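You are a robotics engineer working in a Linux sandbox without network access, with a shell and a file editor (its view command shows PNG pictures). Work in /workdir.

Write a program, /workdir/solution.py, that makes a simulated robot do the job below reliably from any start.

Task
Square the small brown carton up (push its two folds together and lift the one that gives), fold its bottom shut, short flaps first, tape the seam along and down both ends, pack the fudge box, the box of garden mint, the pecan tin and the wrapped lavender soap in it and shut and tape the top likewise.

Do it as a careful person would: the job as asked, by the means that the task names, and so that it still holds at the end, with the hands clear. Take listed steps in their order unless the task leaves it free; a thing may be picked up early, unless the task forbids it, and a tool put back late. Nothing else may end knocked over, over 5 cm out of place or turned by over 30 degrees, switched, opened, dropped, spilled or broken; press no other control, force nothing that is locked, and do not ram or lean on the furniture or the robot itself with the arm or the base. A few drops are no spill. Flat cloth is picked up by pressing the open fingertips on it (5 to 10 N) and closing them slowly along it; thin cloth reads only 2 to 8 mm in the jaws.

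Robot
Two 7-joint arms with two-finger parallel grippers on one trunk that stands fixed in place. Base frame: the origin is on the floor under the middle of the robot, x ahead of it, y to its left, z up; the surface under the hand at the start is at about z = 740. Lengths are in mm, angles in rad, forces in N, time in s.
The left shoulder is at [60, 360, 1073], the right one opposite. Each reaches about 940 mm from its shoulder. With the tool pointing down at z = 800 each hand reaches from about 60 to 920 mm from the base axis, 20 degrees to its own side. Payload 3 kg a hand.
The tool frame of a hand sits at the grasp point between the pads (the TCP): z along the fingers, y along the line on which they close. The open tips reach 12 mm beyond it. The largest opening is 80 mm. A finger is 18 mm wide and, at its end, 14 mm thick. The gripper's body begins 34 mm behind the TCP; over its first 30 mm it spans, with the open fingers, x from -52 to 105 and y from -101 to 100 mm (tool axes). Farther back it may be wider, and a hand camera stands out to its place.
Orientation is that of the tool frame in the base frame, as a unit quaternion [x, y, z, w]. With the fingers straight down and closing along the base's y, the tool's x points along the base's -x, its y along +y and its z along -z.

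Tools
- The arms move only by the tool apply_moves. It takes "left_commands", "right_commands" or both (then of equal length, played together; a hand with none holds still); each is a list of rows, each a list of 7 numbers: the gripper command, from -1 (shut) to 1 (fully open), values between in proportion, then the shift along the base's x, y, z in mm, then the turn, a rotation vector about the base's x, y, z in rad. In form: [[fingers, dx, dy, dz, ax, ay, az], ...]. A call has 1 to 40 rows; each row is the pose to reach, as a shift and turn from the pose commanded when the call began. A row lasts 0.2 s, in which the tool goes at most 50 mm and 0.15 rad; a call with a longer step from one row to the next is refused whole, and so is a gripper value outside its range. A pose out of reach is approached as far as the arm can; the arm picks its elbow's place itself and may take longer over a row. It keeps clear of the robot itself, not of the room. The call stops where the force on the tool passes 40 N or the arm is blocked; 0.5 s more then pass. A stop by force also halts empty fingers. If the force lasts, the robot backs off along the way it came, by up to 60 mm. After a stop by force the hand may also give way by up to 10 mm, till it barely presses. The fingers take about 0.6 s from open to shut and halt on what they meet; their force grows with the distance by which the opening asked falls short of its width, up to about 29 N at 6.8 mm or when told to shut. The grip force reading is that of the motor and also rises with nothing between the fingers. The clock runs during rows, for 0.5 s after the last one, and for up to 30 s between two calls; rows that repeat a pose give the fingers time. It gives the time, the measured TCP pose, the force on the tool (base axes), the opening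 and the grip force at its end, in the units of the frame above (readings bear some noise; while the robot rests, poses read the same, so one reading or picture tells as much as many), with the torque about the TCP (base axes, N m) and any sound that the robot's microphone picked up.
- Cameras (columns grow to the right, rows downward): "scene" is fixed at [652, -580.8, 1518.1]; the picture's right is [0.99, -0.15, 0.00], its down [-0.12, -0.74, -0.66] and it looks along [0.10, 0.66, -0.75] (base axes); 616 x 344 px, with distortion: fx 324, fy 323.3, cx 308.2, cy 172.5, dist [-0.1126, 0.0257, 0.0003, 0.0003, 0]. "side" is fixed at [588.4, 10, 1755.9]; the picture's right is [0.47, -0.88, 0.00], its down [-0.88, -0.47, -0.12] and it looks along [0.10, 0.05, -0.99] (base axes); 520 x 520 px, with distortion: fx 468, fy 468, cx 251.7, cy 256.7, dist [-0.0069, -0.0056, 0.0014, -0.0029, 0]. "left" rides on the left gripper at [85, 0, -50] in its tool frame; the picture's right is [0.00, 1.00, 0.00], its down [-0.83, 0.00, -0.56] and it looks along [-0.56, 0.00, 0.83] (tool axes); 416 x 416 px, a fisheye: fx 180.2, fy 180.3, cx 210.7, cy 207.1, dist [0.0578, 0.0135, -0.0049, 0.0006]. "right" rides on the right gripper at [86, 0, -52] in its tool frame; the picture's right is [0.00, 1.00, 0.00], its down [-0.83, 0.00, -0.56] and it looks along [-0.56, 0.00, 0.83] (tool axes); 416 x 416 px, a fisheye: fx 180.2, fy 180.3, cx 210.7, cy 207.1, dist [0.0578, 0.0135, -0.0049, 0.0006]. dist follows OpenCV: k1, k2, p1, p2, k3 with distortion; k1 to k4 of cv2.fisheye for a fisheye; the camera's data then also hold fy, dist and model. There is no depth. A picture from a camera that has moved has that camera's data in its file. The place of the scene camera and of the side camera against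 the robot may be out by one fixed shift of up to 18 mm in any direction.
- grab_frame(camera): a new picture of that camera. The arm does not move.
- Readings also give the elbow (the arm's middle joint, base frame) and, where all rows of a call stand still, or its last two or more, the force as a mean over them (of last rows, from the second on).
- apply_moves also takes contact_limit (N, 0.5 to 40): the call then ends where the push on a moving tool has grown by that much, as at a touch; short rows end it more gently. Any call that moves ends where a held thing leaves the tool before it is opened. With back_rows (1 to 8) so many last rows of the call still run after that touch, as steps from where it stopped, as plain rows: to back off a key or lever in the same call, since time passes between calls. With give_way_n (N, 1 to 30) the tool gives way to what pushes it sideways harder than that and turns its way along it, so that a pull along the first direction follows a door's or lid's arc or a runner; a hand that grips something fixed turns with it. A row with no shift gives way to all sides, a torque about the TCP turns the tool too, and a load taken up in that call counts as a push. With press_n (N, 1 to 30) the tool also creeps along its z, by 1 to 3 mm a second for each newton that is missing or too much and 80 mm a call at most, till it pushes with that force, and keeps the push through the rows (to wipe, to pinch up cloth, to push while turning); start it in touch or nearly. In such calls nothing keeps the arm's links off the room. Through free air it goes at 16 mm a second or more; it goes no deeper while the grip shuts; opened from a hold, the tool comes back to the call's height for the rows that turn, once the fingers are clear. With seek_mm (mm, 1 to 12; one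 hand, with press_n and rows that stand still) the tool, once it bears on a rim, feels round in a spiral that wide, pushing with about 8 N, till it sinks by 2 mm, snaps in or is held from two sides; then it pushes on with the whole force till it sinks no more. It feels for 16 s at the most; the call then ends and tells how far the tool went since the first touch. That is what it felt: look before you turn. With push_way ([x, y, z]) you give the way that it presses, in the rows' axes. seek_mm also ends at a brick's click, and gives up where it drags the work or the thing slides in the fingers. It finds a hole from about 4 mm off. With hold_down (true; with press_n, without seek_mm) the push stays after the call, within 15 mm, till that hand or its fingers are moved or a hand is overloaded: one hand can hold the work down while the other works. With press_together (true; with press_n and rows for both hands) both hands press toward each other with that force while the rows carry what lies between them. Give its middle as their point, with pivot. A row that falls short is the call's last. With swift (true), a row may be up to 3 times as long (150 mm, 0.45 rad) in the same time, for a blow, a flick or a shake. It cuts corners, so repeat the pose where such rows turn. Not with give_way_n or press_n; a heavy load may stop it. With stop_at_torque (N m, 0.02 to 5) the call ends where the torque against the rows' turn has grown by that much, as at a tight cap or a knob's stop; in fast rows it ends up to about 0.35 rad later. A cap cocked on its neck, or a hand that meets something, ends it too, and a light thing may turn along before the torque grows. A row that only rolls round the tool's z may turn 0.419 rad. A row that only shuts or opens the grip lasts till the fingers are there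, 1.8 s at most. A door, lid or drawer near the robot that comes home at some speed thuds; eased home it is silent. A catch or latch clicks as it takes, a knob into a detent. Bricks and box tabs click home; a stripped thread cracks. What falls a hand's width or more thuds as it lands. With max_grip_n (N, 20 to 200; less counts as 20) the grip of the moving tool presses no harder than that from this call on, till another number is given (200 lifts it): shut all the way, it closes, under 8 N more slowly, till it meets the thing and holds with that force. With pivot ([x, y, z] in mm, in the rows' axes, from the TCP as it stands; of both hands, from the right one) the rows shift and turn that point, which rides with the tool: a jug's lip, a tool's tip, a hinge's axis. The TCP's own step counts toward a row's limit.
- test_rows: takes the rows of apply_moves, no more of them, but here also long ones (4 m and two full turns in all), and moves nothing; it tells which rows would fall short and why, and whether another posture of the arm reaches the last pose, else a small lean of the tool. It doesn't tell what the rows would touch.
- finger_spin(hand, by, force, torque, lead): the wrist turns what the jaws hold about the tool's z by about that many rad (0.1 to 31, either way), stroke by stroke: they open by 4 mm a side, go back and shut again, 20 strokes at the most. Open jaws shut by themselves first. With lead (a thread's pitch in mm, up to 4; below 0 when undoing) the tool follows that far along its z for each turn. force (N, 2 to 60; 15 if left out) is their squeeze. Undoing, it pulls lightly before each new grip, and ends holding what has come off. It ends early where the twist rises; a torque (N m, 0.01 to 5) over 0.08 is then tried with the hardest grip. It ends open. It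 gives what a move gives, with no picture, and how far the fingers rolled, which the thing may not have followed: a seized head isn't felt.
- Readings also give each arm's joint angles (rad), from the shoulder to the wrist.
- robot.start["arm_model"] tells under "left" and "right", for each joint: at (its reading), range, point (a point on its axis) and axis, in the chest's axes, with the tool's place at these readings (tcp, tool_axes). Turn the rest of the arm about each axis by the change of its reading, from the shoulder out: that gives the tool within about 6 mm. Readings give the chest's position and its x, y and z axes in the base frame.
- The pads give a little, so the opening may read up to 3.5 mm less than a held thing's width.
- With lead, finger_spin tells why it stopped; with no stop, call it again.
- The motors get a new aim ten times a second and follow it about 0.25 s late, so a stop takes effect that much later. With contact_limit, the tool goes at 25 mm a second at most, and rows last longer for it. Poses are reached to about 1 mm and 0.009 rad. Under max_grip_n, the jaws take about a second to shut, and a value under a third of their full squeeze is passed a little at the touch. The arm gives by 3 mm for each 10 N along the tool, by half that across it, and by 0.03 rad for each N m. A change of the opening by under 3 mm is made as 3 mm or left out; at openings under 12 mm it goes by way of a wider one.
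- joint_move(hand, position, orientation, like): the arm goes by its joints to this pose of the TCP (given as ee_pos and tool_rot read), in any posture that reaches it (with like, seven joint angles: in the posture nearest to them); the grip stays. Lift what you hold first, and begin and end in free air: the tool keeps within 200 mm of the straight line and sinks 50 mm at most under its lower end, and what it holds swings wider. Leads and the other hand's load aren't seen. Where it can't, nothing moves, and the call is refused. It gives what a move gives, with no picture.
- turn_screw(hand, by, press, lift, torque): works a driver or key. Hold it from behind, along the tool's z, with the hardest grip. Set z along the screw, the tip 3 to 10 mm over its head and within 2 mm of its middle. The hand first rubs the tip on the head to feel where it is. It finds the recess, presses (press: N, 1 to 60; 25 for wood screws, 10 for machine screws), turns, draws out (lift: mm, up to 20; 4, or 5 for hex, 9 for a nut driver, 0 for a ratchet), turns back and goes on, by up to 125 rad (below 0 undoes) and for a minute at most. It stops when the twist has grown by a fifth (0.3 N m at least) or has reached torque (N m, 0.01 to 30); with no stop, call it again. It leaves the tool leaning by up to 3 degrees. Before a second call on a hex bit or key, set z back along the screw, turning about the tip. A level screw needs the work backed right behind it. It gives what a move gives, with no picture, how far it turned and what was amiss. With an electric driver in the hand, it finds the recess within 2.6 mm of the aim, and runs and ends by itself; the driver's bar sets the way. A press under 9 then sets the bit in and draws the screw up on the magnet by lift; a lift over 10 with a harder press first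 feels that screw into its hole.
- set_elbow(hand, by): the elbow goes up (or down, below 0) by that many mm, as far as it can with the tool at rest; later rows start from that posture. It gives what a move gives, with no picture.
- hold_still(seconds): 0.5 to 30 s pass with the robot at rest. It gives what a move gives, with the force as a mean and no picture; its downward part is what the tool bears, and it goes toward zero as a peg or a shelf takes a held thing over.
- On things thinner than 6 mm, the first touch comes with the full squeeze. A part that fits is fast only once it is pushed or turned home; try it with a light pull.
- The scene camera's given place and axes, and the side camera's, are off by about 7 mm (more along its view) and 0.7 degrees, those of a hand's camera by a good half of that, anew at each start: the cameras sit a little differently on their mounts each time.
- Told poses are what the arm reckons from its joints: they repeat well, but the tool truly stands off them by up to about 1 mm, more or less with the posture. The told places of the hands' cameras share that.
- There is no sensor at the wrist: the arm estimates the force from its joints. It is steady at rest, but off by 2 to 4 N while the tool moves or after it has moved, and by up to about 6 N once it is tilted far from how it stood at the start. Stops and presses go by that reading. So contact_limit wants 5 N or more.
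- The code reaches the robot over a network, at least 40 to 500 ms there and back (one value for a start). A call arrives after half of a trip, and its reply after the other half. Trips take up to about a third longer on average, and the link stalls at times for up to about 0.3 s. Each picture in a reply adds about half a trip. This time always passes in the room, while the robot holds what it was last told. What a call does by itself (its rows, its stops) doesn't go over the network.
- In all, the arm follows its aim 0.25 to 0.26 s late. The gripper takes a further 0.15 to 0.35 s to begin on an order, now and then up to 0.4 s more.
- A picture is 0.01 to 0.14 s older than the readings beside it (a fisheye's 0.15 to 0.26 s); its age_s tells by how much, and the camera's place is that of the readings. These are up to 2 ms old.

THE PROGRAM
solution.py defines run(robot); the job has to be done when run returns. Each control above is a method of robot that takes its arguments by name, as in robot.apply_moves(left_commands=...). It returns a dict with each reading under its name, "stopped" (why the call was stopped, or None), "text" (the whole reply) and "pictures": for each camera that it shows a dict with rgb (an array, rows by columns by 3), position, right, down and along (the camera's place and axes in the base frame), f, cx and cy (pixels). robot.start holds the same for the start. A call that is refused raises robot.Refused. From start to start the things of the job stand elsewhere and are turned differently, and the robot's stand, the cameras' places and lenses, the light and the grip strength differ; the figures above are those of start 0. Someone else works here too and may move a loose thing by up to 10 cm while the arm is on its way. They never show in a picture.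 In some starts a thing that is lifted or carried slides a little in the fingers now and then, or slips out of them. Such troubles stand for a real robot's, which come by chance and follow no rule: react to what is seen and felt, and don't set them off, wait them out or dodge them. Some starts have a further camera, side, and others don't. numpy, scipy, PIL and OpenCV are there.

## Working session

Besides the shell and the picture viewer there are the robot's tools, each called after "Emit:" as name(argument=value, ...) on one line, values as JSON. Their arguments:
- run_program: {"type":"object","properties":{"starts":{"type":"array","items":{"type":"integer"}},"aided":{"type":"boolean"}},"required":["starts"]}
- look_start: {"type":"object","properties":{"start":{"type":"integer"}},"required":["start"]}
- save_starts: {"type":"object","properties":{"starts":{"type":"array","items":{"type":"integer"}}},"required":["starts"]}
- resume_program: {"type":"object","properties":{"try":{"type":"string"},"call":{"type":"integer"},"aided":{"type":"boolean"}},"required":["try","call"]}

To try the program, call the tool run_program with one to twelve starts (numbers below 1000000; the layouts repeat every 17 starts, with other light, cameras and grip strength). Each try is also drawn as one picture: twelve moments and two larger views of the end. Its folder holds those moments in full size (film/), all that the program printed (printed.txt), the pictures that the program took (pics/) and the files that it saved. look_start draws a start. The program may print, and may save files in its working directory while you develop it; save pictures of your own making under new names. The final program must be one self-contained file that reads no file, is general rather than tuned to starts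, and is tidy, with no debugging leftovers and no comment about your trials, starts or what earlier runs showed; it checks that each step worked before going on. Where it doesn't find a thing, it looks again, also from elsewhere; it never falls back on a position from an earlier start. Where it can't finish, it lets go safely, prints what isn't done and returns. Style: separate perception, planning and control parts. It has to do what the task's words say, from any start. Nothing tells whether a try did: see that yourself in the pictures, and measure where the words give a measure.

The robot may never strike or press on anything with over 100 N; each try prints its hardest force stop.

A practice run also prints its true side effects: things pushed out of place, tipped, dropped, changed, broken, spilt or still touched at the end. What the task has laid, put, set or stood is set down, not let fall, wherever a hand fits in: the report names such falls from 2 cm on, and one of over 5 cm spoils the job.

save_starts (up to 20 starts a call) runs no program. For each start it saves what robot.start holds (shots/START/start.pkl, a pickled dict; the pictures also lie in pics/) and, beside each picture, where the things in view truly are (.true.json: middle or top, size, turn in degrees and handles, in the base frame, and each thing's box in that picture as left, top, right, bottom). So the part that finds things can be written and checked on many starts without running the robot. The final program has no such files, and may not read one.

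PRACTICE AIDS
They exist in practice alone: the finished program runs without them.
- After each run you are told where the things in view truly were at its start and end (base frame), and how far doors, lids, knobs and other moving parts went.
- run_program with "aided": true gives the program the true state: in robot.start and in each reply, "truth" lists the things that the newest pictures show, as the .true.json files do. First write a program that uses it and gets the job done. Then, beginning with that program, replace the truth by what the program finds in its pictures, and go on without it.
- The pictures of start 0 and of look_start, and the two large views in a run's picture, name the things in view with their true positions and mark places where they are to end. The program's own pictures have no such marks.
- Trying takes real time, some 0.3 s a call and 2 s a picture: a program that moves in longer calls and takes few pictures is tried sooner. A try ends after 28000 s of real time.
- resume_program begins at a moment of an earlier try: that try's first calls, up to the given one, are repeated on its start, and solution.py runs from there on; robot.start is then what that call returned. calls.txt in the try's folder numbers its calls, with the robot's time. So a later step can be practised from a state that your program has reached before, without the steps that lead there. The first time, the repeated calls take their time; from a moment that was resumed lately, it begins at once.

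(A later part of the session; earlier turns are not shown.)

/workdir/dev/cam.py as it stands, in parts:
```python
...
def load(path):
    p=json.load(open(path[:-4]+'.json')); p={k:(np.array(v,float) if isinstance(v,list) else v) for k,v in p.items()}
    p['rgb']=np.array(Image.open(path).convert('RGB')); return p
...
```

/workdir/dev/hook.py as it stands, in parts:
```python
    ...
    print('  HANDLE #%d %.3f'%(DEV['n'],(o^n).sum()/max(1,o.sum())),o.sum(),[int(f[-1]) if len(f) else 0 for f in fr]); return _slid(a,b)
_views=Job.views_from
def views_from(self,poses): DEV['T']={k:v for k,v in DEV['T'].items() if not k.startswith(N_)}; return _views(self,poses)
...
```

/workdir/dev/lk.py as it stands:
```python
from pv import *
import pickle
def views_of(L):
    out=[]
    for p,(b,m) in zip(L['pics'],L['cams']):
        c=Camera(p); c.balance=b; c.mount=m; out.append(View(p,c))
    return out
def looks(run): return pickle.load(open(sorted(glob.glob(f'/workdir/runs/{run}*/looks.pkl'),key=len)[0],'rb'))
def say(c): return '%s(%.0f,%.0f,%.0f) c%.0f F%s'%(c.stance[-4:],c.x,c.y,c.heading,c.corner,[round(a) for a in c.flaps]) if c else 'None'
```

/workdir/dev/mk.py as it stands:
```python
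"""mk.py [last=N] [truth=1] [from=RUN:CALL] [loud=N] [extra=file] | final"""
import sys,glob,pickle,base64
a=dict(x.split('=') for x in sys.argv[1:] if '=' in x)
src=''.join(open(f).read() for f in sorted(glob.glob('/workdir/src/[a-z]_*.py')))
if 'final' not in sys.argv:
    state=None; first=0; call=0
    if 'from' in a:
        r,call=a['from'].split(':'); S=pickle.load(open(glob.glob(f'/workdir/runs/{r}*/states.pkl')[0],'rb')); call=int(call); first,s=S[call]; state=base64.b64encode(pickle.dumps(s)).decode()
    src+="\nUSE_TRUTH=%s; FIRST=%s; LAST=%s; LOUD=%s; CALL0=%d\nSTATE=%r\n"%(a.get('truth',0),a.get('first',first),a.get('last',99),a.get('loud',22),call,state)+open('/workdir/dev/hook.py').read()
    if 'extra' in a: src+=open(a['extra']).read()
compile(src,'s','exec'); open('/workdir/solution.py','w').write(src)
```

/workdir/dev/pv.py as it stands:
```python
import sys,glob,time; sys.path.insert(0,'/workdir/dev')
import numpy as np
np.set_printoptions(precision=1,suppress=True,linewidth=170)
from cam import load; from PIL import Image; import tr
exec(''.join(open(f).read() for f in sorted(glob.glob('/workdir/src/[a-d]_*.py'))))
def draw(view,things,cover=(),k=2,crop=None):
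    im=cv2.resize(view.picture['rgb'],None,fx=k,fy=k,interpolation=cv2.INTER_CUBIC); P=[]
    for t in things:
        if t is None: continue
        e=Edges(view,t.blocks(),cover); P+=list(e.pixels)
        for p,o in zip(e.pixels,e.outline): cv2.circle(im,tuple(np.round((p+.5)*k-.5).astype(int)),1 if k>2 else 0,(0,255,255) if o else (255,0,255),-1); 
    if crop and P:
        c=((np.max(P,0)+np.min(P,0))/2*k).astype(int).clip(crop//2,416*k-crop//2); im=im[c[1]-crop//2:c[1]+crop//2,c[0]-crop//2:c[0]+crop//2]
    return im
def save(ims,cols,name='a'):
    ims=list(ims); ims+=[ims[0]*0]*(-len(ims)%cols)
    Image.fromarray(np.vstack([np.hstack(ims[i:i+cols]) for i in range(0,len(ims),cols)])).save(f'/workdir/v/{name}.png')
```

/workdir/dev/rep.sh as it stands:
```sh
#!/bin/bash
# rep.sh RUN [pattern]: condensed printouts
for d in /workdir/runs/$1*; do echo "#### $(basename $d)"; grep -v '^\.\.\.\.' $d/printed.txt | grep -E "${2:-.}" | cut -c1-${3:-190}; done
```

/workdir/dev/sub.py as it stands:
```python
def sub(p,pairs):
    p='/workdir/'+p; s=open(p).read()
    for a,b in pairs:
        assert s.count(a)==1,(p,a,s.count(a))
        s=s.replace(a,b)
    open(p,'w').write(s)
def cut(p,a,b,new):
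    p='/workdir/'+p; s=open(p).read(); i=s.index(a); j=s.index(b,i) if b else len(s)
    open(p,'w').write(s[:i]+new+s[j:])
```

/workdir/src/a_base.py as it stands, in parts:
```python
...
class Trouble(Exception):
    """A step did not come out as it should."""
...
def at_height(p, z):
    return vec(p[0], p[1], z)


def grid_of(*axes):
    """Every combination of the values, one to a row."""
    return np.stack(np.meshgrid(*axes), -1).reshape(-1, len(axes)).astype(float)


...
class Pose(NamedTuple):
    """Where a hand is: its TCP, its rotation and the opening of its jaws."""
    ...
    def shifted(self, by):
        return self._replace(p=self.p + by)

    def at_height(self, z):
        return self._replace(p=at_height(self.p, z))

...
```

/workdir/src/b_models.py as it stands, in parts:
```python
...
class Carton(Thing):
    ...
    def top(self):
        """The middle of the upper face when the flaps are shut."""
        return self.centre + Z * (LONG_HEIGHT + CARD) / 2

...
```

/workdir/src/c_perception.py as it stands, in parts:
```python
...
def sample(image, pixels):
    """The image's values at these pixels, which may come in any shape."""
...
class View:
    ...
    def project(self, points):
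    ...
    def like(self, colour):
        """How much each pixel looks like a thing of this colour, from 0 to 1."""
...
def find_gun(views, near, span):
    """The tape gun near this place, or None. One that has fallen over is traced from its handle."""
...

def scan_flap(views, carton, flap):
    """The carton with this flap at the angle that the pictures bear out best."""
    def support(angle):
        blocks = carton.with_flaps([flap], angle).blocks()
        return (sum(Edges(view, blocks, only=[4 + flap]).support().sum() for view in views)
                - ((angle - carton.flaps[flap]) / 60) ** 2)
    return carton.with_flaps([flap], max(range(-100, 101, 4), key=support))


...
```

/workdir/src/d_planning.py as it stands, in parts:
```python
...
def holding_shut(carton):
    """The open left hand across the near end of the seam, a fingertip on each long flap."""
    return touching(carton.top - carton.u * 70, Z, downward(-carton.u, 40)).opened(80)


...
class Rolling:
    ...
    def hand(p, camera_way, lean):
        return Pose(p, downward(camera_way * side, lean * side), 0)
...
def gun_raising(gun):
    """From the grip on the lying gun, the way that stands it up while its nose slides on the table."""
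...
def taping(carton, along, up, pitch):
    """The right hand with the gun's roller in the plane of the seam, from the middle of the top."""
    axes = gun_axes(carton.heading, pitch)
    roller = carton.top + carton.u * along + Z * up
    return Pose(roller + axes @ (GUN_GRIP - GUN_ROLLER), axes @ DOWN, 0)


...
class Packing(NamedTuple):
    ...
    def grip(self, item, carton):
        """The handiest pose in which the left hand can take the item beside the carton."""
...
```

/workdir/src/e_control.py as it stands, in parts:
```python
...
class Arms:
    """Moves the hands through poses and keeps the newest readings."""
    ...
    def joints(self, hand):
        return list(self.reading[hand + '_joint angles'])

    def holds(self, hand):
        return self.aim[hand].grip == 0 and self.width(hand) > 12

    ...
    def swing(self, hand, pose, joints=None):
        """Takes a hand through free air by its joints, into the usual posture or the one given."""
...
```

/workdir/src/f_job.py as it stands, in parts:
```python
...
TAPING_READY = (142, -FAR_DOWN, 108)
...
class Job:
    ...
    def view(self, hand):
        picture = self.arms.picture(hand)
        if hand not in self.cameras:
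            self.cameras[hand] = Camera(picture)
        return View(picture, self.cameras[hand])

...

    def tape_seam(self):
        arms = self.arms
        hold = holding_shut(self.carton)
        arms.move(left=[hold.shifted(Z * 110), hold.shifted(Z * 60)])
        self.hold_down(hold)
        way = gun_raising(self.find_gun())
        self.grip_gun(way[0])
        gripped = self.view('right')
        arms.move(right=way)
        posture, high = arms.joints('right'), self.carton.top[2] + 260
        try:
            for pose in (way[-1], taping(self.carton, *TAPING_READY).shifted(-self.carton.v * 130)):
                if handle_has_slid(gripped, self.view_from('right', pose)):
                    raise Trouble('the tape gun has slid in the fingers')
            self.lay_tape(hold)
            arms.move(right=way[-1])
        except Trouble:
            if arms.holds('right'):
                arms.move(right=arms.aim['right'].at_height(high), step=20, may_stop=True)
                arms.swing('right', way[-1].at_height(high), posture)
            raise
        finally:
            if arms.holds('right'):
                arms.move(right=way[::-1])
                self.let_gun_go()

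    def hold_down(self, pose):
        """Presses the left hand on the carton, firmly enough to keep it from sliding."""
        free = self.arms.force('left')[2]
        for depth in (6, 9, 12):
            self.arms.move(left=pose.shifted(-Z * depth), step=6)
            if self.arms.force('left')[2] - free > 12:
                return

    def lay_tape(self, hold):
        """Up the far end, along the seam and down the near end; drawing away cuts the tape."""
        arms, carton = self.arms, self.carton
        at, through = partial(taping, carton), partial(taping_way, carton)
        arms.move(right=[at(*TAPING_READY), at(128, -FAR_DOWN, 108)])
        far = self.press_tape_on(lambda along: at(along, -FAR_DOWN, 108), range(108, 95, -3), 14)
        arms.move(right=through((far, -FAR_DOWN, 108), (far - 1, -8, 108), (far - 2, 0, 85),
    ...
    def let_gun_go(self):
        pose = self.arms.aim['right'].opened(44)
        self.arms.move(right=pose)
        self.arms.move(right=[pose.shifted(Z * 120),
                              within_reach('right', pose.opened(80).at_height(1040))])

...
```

View /workdir/v/a.png

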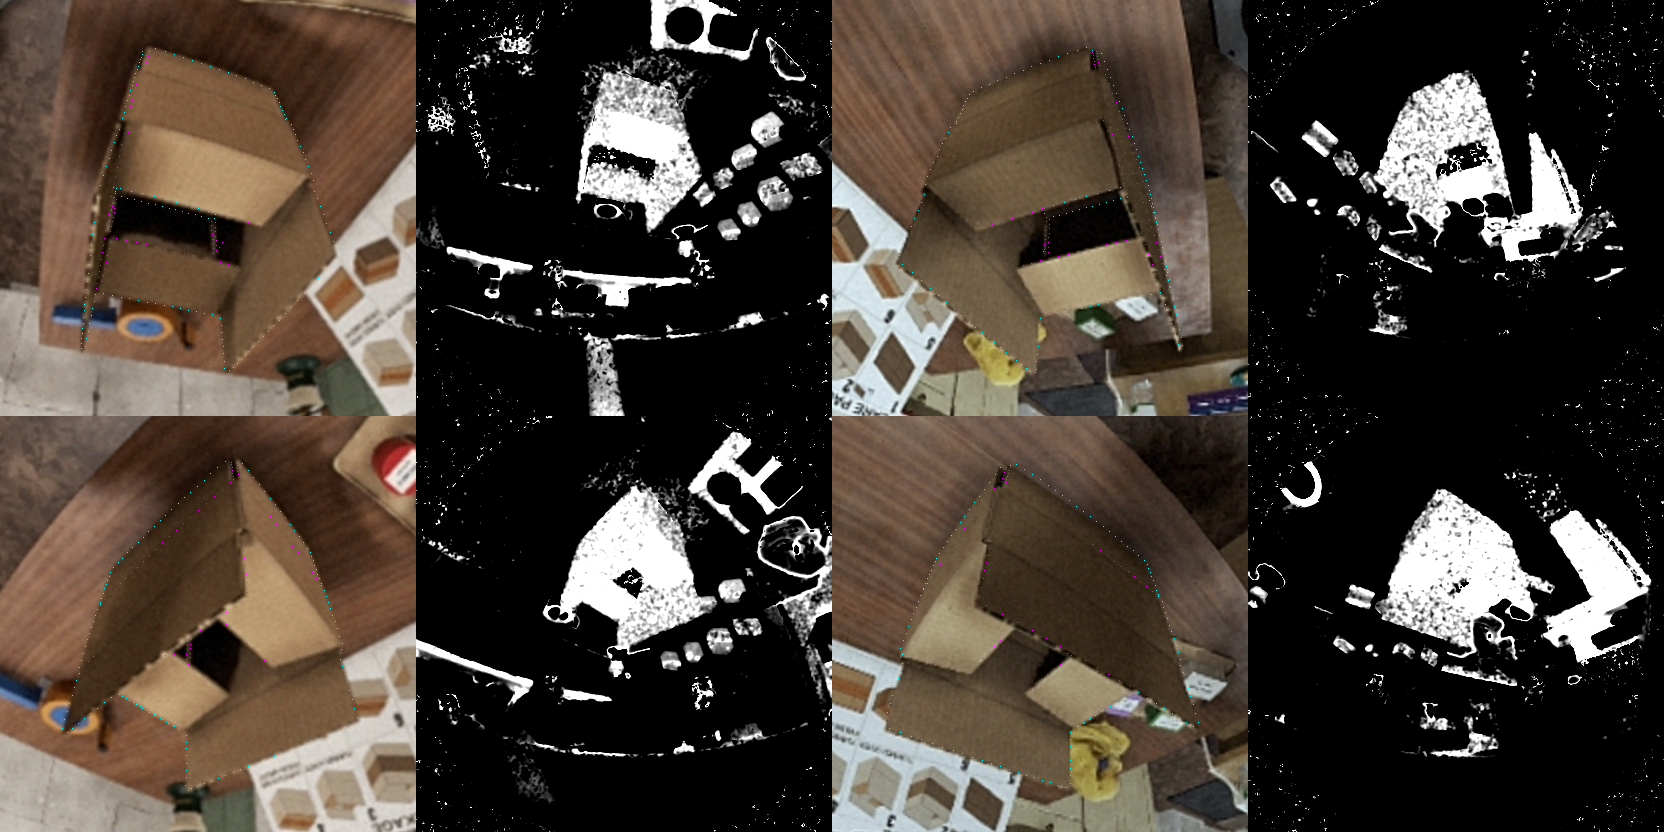

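```bash
cd /workdir/dev; cat > p.py <<'E'
from sub import *
cut('src/f_job.py','    def tape_seam(self):','    def hold_down(','''    def tape_seam(self):
        arms = self.arms
        hold = holding_shut(self.carton)
        arms.move(left=[hold.shifted(Z * 110), hold.shifted(Z * 60)])
        self.hold_down(hold)
        way = gun_raising(self.find_gun())
        self.grip_gun(way[0])
        gripped = self.view('right')
        arms.move(right=way)
        try:
            for pose in (way[-1], taping(self.carton, *TAPING_READY).shifted(-self.carton.v * 130)):
                arms.move(right=pose)
                if handle_has_slid(gripped, self.view('right')):
                    raise Trouble('the tape gun has slid in the fingers')
            with self.gun_at_carton(way[-1]):
                self.lay_tape(hold)
        finally:
            if arms.holds('right'):
                self.lay_gun_down(way[::-1])

    @contextmanager
    def gun_at_carton(self, back):
        """Lifts the gun over the carton and takes it back if anything goes wrong meanwhile."""
        arms = self.arms
        posture, high = arms.joints('right'), self.carton.top[2] + 260
        try:
            yield
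        except Trouble:
            if arms.holds('right'):
                arms.move(right=arms.aim['right'].at_height(high), step=20, may_stop=True)
                arms.swing('right', back.at_height(high), posture)
            raise

    def lay_gun_down(self, way):
        """Takes the gun along its way, allowing for how far it has slid through the fingers."""
        now = self.arms.aim['right']
        slide = handle_slide(self.view('right'), now)
        self.arms.move(right=[now.shifted(Z * slide / 4),
                              *(pose.shifted(pose.R[:, 0] * slide) for pose in way)])
        self.let_gun_go()

''')
sub('src/c_perception.py',[('def scan_flap(','''def handle_slide(view, hand):
    """By how many mm less than usual the gun's handle stands out behind the fingers."""
    line = hand.p + np.outer(np.arange(122), hand.R[:, 0]) - hand.R[:, 2] * 13
    return float((sample(view.like('blue'), view.project(line)) < 0.5).sum())


def scan_flap(''')])
sub('dev/hook.py',[('''_views=Job.views_from''','''_hs=handle_slide
def handle_slide(v,h):
    o=_hs(v,h)
    if o: print('  HANDLE slide',o)
    return o
_views=Job.views_from''')])
E
python p.py; cat > t.py <<'E'
from lk import *
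for l in [l for l in looks('093') if 'pose' in l]:
    v=views_of(l)[0]; p=Pose(*l['pose']); print(l['what'],handle_slide(v,p), v.project(p.p+p.R[:,0]*121-p.R[:,2]*13))
E
python t.py; cat > x3.py <<'E'

_mv=Arms.move; D={'n':0}
_slid0=handle_has_slid
_grip=Job.grip_gun
def grip_gun(self,grip):
    caller=sys._getframe(1).f_code.co_name
    if caller=='tape_seam' and D['n']<len(SL):
        s=SL[D['n']]; D['n']+=1; D['fake']=2
        back=grip.shifted(grip.R[:,0]*s); _grip(self,back); D['way']=s
        mv=self.arms.move
        def move(left=None,right=None,**k):
            self.arms.move=mv
            return mv(right=[p.shifted(p.R[:,0]*s*(1-max(0,i-16)/4*.4)) for i,p in enumerate(right)])
        self.arms.move=move
    else: _grip(self,grip)
Job.grip_gun=grip_gun
def handle_has_slid(a,b):
    if D.get('fake'):
        D['fake']-=1; return D['fake']==0
    return _slid0(a,b)
SL=[70,105]
E
python -c "
import pickle;print({k:v[0] for k,v in pickle.load(open('/workdir/runs/094_start57/states.pkl','rb')).items()})"
```

```text
s100 75.0 [226.6 -84.4]
s60 52.0 [226.9 -83.5]
s30 33.0 [226.6 -84.9]
s15 0.0 [227.5 -83.4]
s7 0.0 [229.5 -85. ]
s0 0.0 [226.6 -83.6]
up 0.0 [218.3 -81.4]
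ready 0.0 [222.7 -82.4]
ready2 0.0 [223.3 -85.4]
{12: 1, 20: 1, 40: 2, 52: 3, 59: 3, 69: 3, 76: 4, 125: 4, 128: 5, 131: 5, 146: 6, 149: 6, 159: 6, 170: 7, 190: 7, 193: 8, 213: 8, 216: 9, 236: 9, 239: 10, 259: 10, 262: 11, 269: 11, 281: 11, 292: 11, 299: 12, 348: 12, 351: 100}
```

```bash
cd /workdir/dev; cat > p.py <<'E'
from sub import *
sub('src/c_perception.py',[('''    line = hand.p + np.outer(np.arange(122), hand.R[:, 0]) - hand.R[:, 2] * 13
    return float((sample(view.like('blue'), view.project(line)) < 0.5).sum())
''','''    handle = hand.p + grid_of(range(122), [0], (-13, 15)) @ hand.R.T
    blue = sample(view.like('blue'), view.project(handle)).reshape(-1, 2)
    return float((blue.min(1) < 0.5).sum())
''')])
E
python p.py; python t.py; cd ..; python dev/mk.py from=094_start57:299 extra=dev/x3.py
```

```text
s100 104.0 [226.6 -84.4]
s60 64.0 [226.9 -83.5]
s30 33.0 [226.6 -84.9]
s15 0.0 [227.5 -83.4]
s7 0.0 [229.5 -85. ]
s0 0.0 [226.6 -83.6]
up 0.0 [218.3 -81.4]
ready 0.0 [222.7 -82.4]
ready2 0.0 [223.3 -85.4]
```

```bash
cd /workdir; sed -i "s/D\['fake'\]=2/D['fake']=1/" dev/x3.py; python dev/mk.py from=094_start57:299 extra=dev/x3.py
```

```text
(no output)
```

Emit:
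resume_program(try="094_start57", call=299, aided=true)

```text
start 57: the program ran to its end; ended at 918 s after 125 calls; force stops 0; side effects: none; picture: runs/095_start57/film.png
truly, at the start (base frame, mm): fudge box middle [546.0, 305.0, 760.0], turned -97.0 degrees; small brown carton inside top [577.0, -29.0, 818.0], turned -105.0 degrees; box of garden mint middle [645.0, 292.0, 764.0], turned -97.0 degrees; pecan tin middle [534.0, 209.0, 763.0], turned -97.0 degrees; wrapped lavender soap middle [628.0, 197.0, 757.0], turned -97.0 degrees; small brown carton back wall middle [581.0, -186.0, 751.0], turned to 178.0 degrees (shut 90.0, open 0.0); small brown carton back bottom flap middle [495.0, -162.0, 751.0], turned to 0.0 degrees (shut 90.0, open 0.0); small brown carton right wall middle [572.0, -215.0, 744.0], turned to 2.0 degrees (shut 90.0, open 0.0); small brown carton back top flap middle [666.0, -209.0, 751.0], turned to 0.0 degrees (shut 90.0, open 0.0); small brown carton right bottom flap middle [491.0, -192.0, 744.0], turned to -0.0 degrees (shut 90.0, open 0.0); small brown carton right top flap middle [654.0, -237.0, 744.0], turned to -0.0 degrees (shut 90.0, open 0.0); small brown carton left wall middle [628.0, -12.0, 748.0], turned to 2.0 degrees (shut 90.0, open 0.0); small brown carton front bottom flap middle [535.0, -17.0, 742.0], turned to 0.0 degrees (shut 90.0, open 0.0); small brown carton left bottom flap middle [546.0, 11.0, 748.0], turned to 0.0 degrees (shut 90.0, open 0.0); small brown carton front top flap middle [706.0, -65.0, 742.0], turned to 0.0 degrees (shut 90.0, open 0.0); small brown carton left top flap middle [710.0, -35.0, 748.0], turned to 0.0 degrees (shut 90.0, open 0.0)
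truly, at the end (base frame, mm): small brown carton middle [588.0, -177.0, 792.0], turned 161.0 degrees; fudge box middle [599.0, -133.0, 759.0], turned -109.0 degrees; small brown carton inside top [613.0, -104.0, 748.0], turned 161.0 degrees; box of garden mint middle [623.0, -63.0, 767.0], turned -19.0 degrees; pecan tin middle [624.0, -63.0, 806.0], turned -24.0 degrees; wrapped lavender soap middle [600.0, -129.0, 788.0], turned -18.0 degrees; small brown carton left top flap middle [674.0, -127.0, 839.0], turned to 90.1 degrees (shut 90.0, open 0.0); small brown carton right top flap middle [545.0, -80.0, 839.0], turned to 90.5 degrees (shut 90.0, open 0.0); small brown carton front top flap middle [600.0, -141.0, 843.0], turned to 90.3 degrees (shut 90.0, open 0.0); small brown carton back top flap middle [619.0, -66.0, 843.0], turned to 90.3 degrees (shut 90.0, open 0.0); small brown carton left wall middle [711.0, -138.0, 792.0], turned to 87.5 degrees (shut 90.0, open 0.0); small brown carton right wall middle [508.0, -69.0, 792.0], turned to 87.5 degrees (shut 90.0, open 0.0); small brown carton back wall middle [631.0, -30.0, 792.0], turned to 92.5 degrees (shut 90.0, open 0.0); small brown carton left bottom flap middle [674.0, -127.0, 745.0], turned to 89.7 degrees (shut 90.0, open 0.0); small brown carton front bottom flap middle [600.0, -141.0, 742.0], turned to 90.0 degrees (shut 90.0, open 0.0); small brown carton back bottom flap middle [619.0, -66.0, 742.0], turned to 90.0 degrees (shut 90.0, open 0.0)
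truly, parts that move: small brown carton back wall turns from 90 (shut) to 0 (open) degrees: 178 at the start, 45 to 178 on the way, 92.5 at the end; small brown carton back bottom flap turns from 90 (shut) to 0 (open) degrees: 0 at the start, -6.2 to 90.3 on the way, 90 at the end; small brown carton right wall turns from 90 (shut) to 0 (open) degrees: 2 at the start, 2 to 135 on the way, 87.5 at the end; small brown carton back top flap turns from 90 (shut) to 0 (open) degrees: 0 at the start, -123.2 to 90.3 on the way, 90.3 at the end; small brown carton right bottom flap turns from 90 (shut) to 0 (open) degrees: -0 at the start, -0 to 150.3 on the way, 89.7 at the end; small brown carton right top flap turns from 90 (shut) to 0 (open) degrees: -0 at the start, -1.2 to 149.8 on the way, 90.5 at the end; small brown carton left wall turns from 90 (shut) to 0 (open) degrees: 2 at the start, 2 to 135 on the way, 87.5 at the end; small brown carton front bottom flap turns from 90 (shut) to 0 (open) degrees: 0 at the start, -6.7 to 90.3 on the way, 90 at the end
```

```bash
cd /workdir; dev/rep.sh 095 '[a-z]' 190
```

```text
#### 095_start57
== 12 taping the top #0 t672
  gun #304 (652,-462,18) a0.92 err [-0.6 -1.2 -0.6] ('', [740.0, 798.0], 0)
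  gun #311 (652,-462,18) a0.90 err [-0.5 -1.  -0.6] ('', [740.0, 798.0], 0)
  HANDLE slide 75.0
Starting the step anew: the tape gun has slid in the fingers.
  gun #332 (650,-464,19) a0.92 err [-0.2 -1.3 -0.3] ('', [740.0, 798.0], 0)
  look #335 t732 ight(617,-106,-19) c92 F[89, 90, 42, 40] a0.81 | true ight(614,-107,-20) c92 F[90, 90, 41, 41] 0.6s
  TAPE #339 [0.0, 0.0, 0.25] ight(615,-106,-20) c93 F[89, 90, 90, 90] a0.43
  gun #347 (650,-464,18) a0.92 err [-0.4 -1.2 -0.5] ('', [740.0, 798.0], 0)
  HANDLE slide 105.0
Starting the step anew: the tape gun has slid in the fingers.
  gun #368 (649,-466,18) a0.93 err [-0.6 -0.8 -0.8] ('', [740.0, 798.0], 0)
  look #371 t797 ight(609,-103,-19) c92 F[89, 90, 43, 40] a0.80 | true ight(607,-103,-19) c92 F[90, 90, 41, 41] 0.6s
  TAPE #375 [0.0, 0.0, 0.25] ight(608,-103,-19) c93 F[89, 90, 90, 90] a0.41
  gun #383 (649,-466,18) a0.91 err [-0.6 -0.7 -0.5] ('', [740.0, 798.0], 0)
    #387 tape gun in hand [-32.9  17.3  -1.8] w22.1 
    #395 press_tape_on:1869 F[-2  4 14][ 4 -6 -7] w79.0,22.8  heard: rip
    #396 tape gun in hand [-33.3  19.8  -1.8] w23.0 SLID
    #396 lay_tape:1849 F[-2  4 14][ 2 -5 -3] w79.0,23.0  heard: rip, rip
    #400 lay_tape:1855 F[-4  3 13][ 0 -5 -1] w40.1,23.0  heard: rip, rip, rip, rip, rip
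    #401 tape gun in hand [-34.1  17.   -1.6] w22.1 SLID
    #401 lay_tape:1856 F[-2  1 12][-6 -2 -6] w40.1,22.1  heard: rip, rip
    #404 lay_tape:1858 F[ 4 -2 10][-10  -1  -4] w39.4,22.1  heard: rip, rip
    #405 lay_tape:1859 F[ 3 -2  9][-2 -5 -7] w39.4,22.1  heard: snap
  gun #416 (651,-466,18) a0.92 err [-0.9 -1.3  0.1] ('', [740.0, 798.0], 0)
  look #419 t908 ight(611,-103,-19) c93 F[89, 90, 80, 71] a0.79 | true ight(609,-103,-19) c92 F[90, 90, 90, 90] 0.6s
  TAPE #424 [1.0, 1.0, 1.0] ight(611,-103,-19) c93 F[89, 90, 90, 89] a0.75
== end #424 t918
```

```bash
cd /workdir; python dev/mk.py
```

```text
(no output)
```

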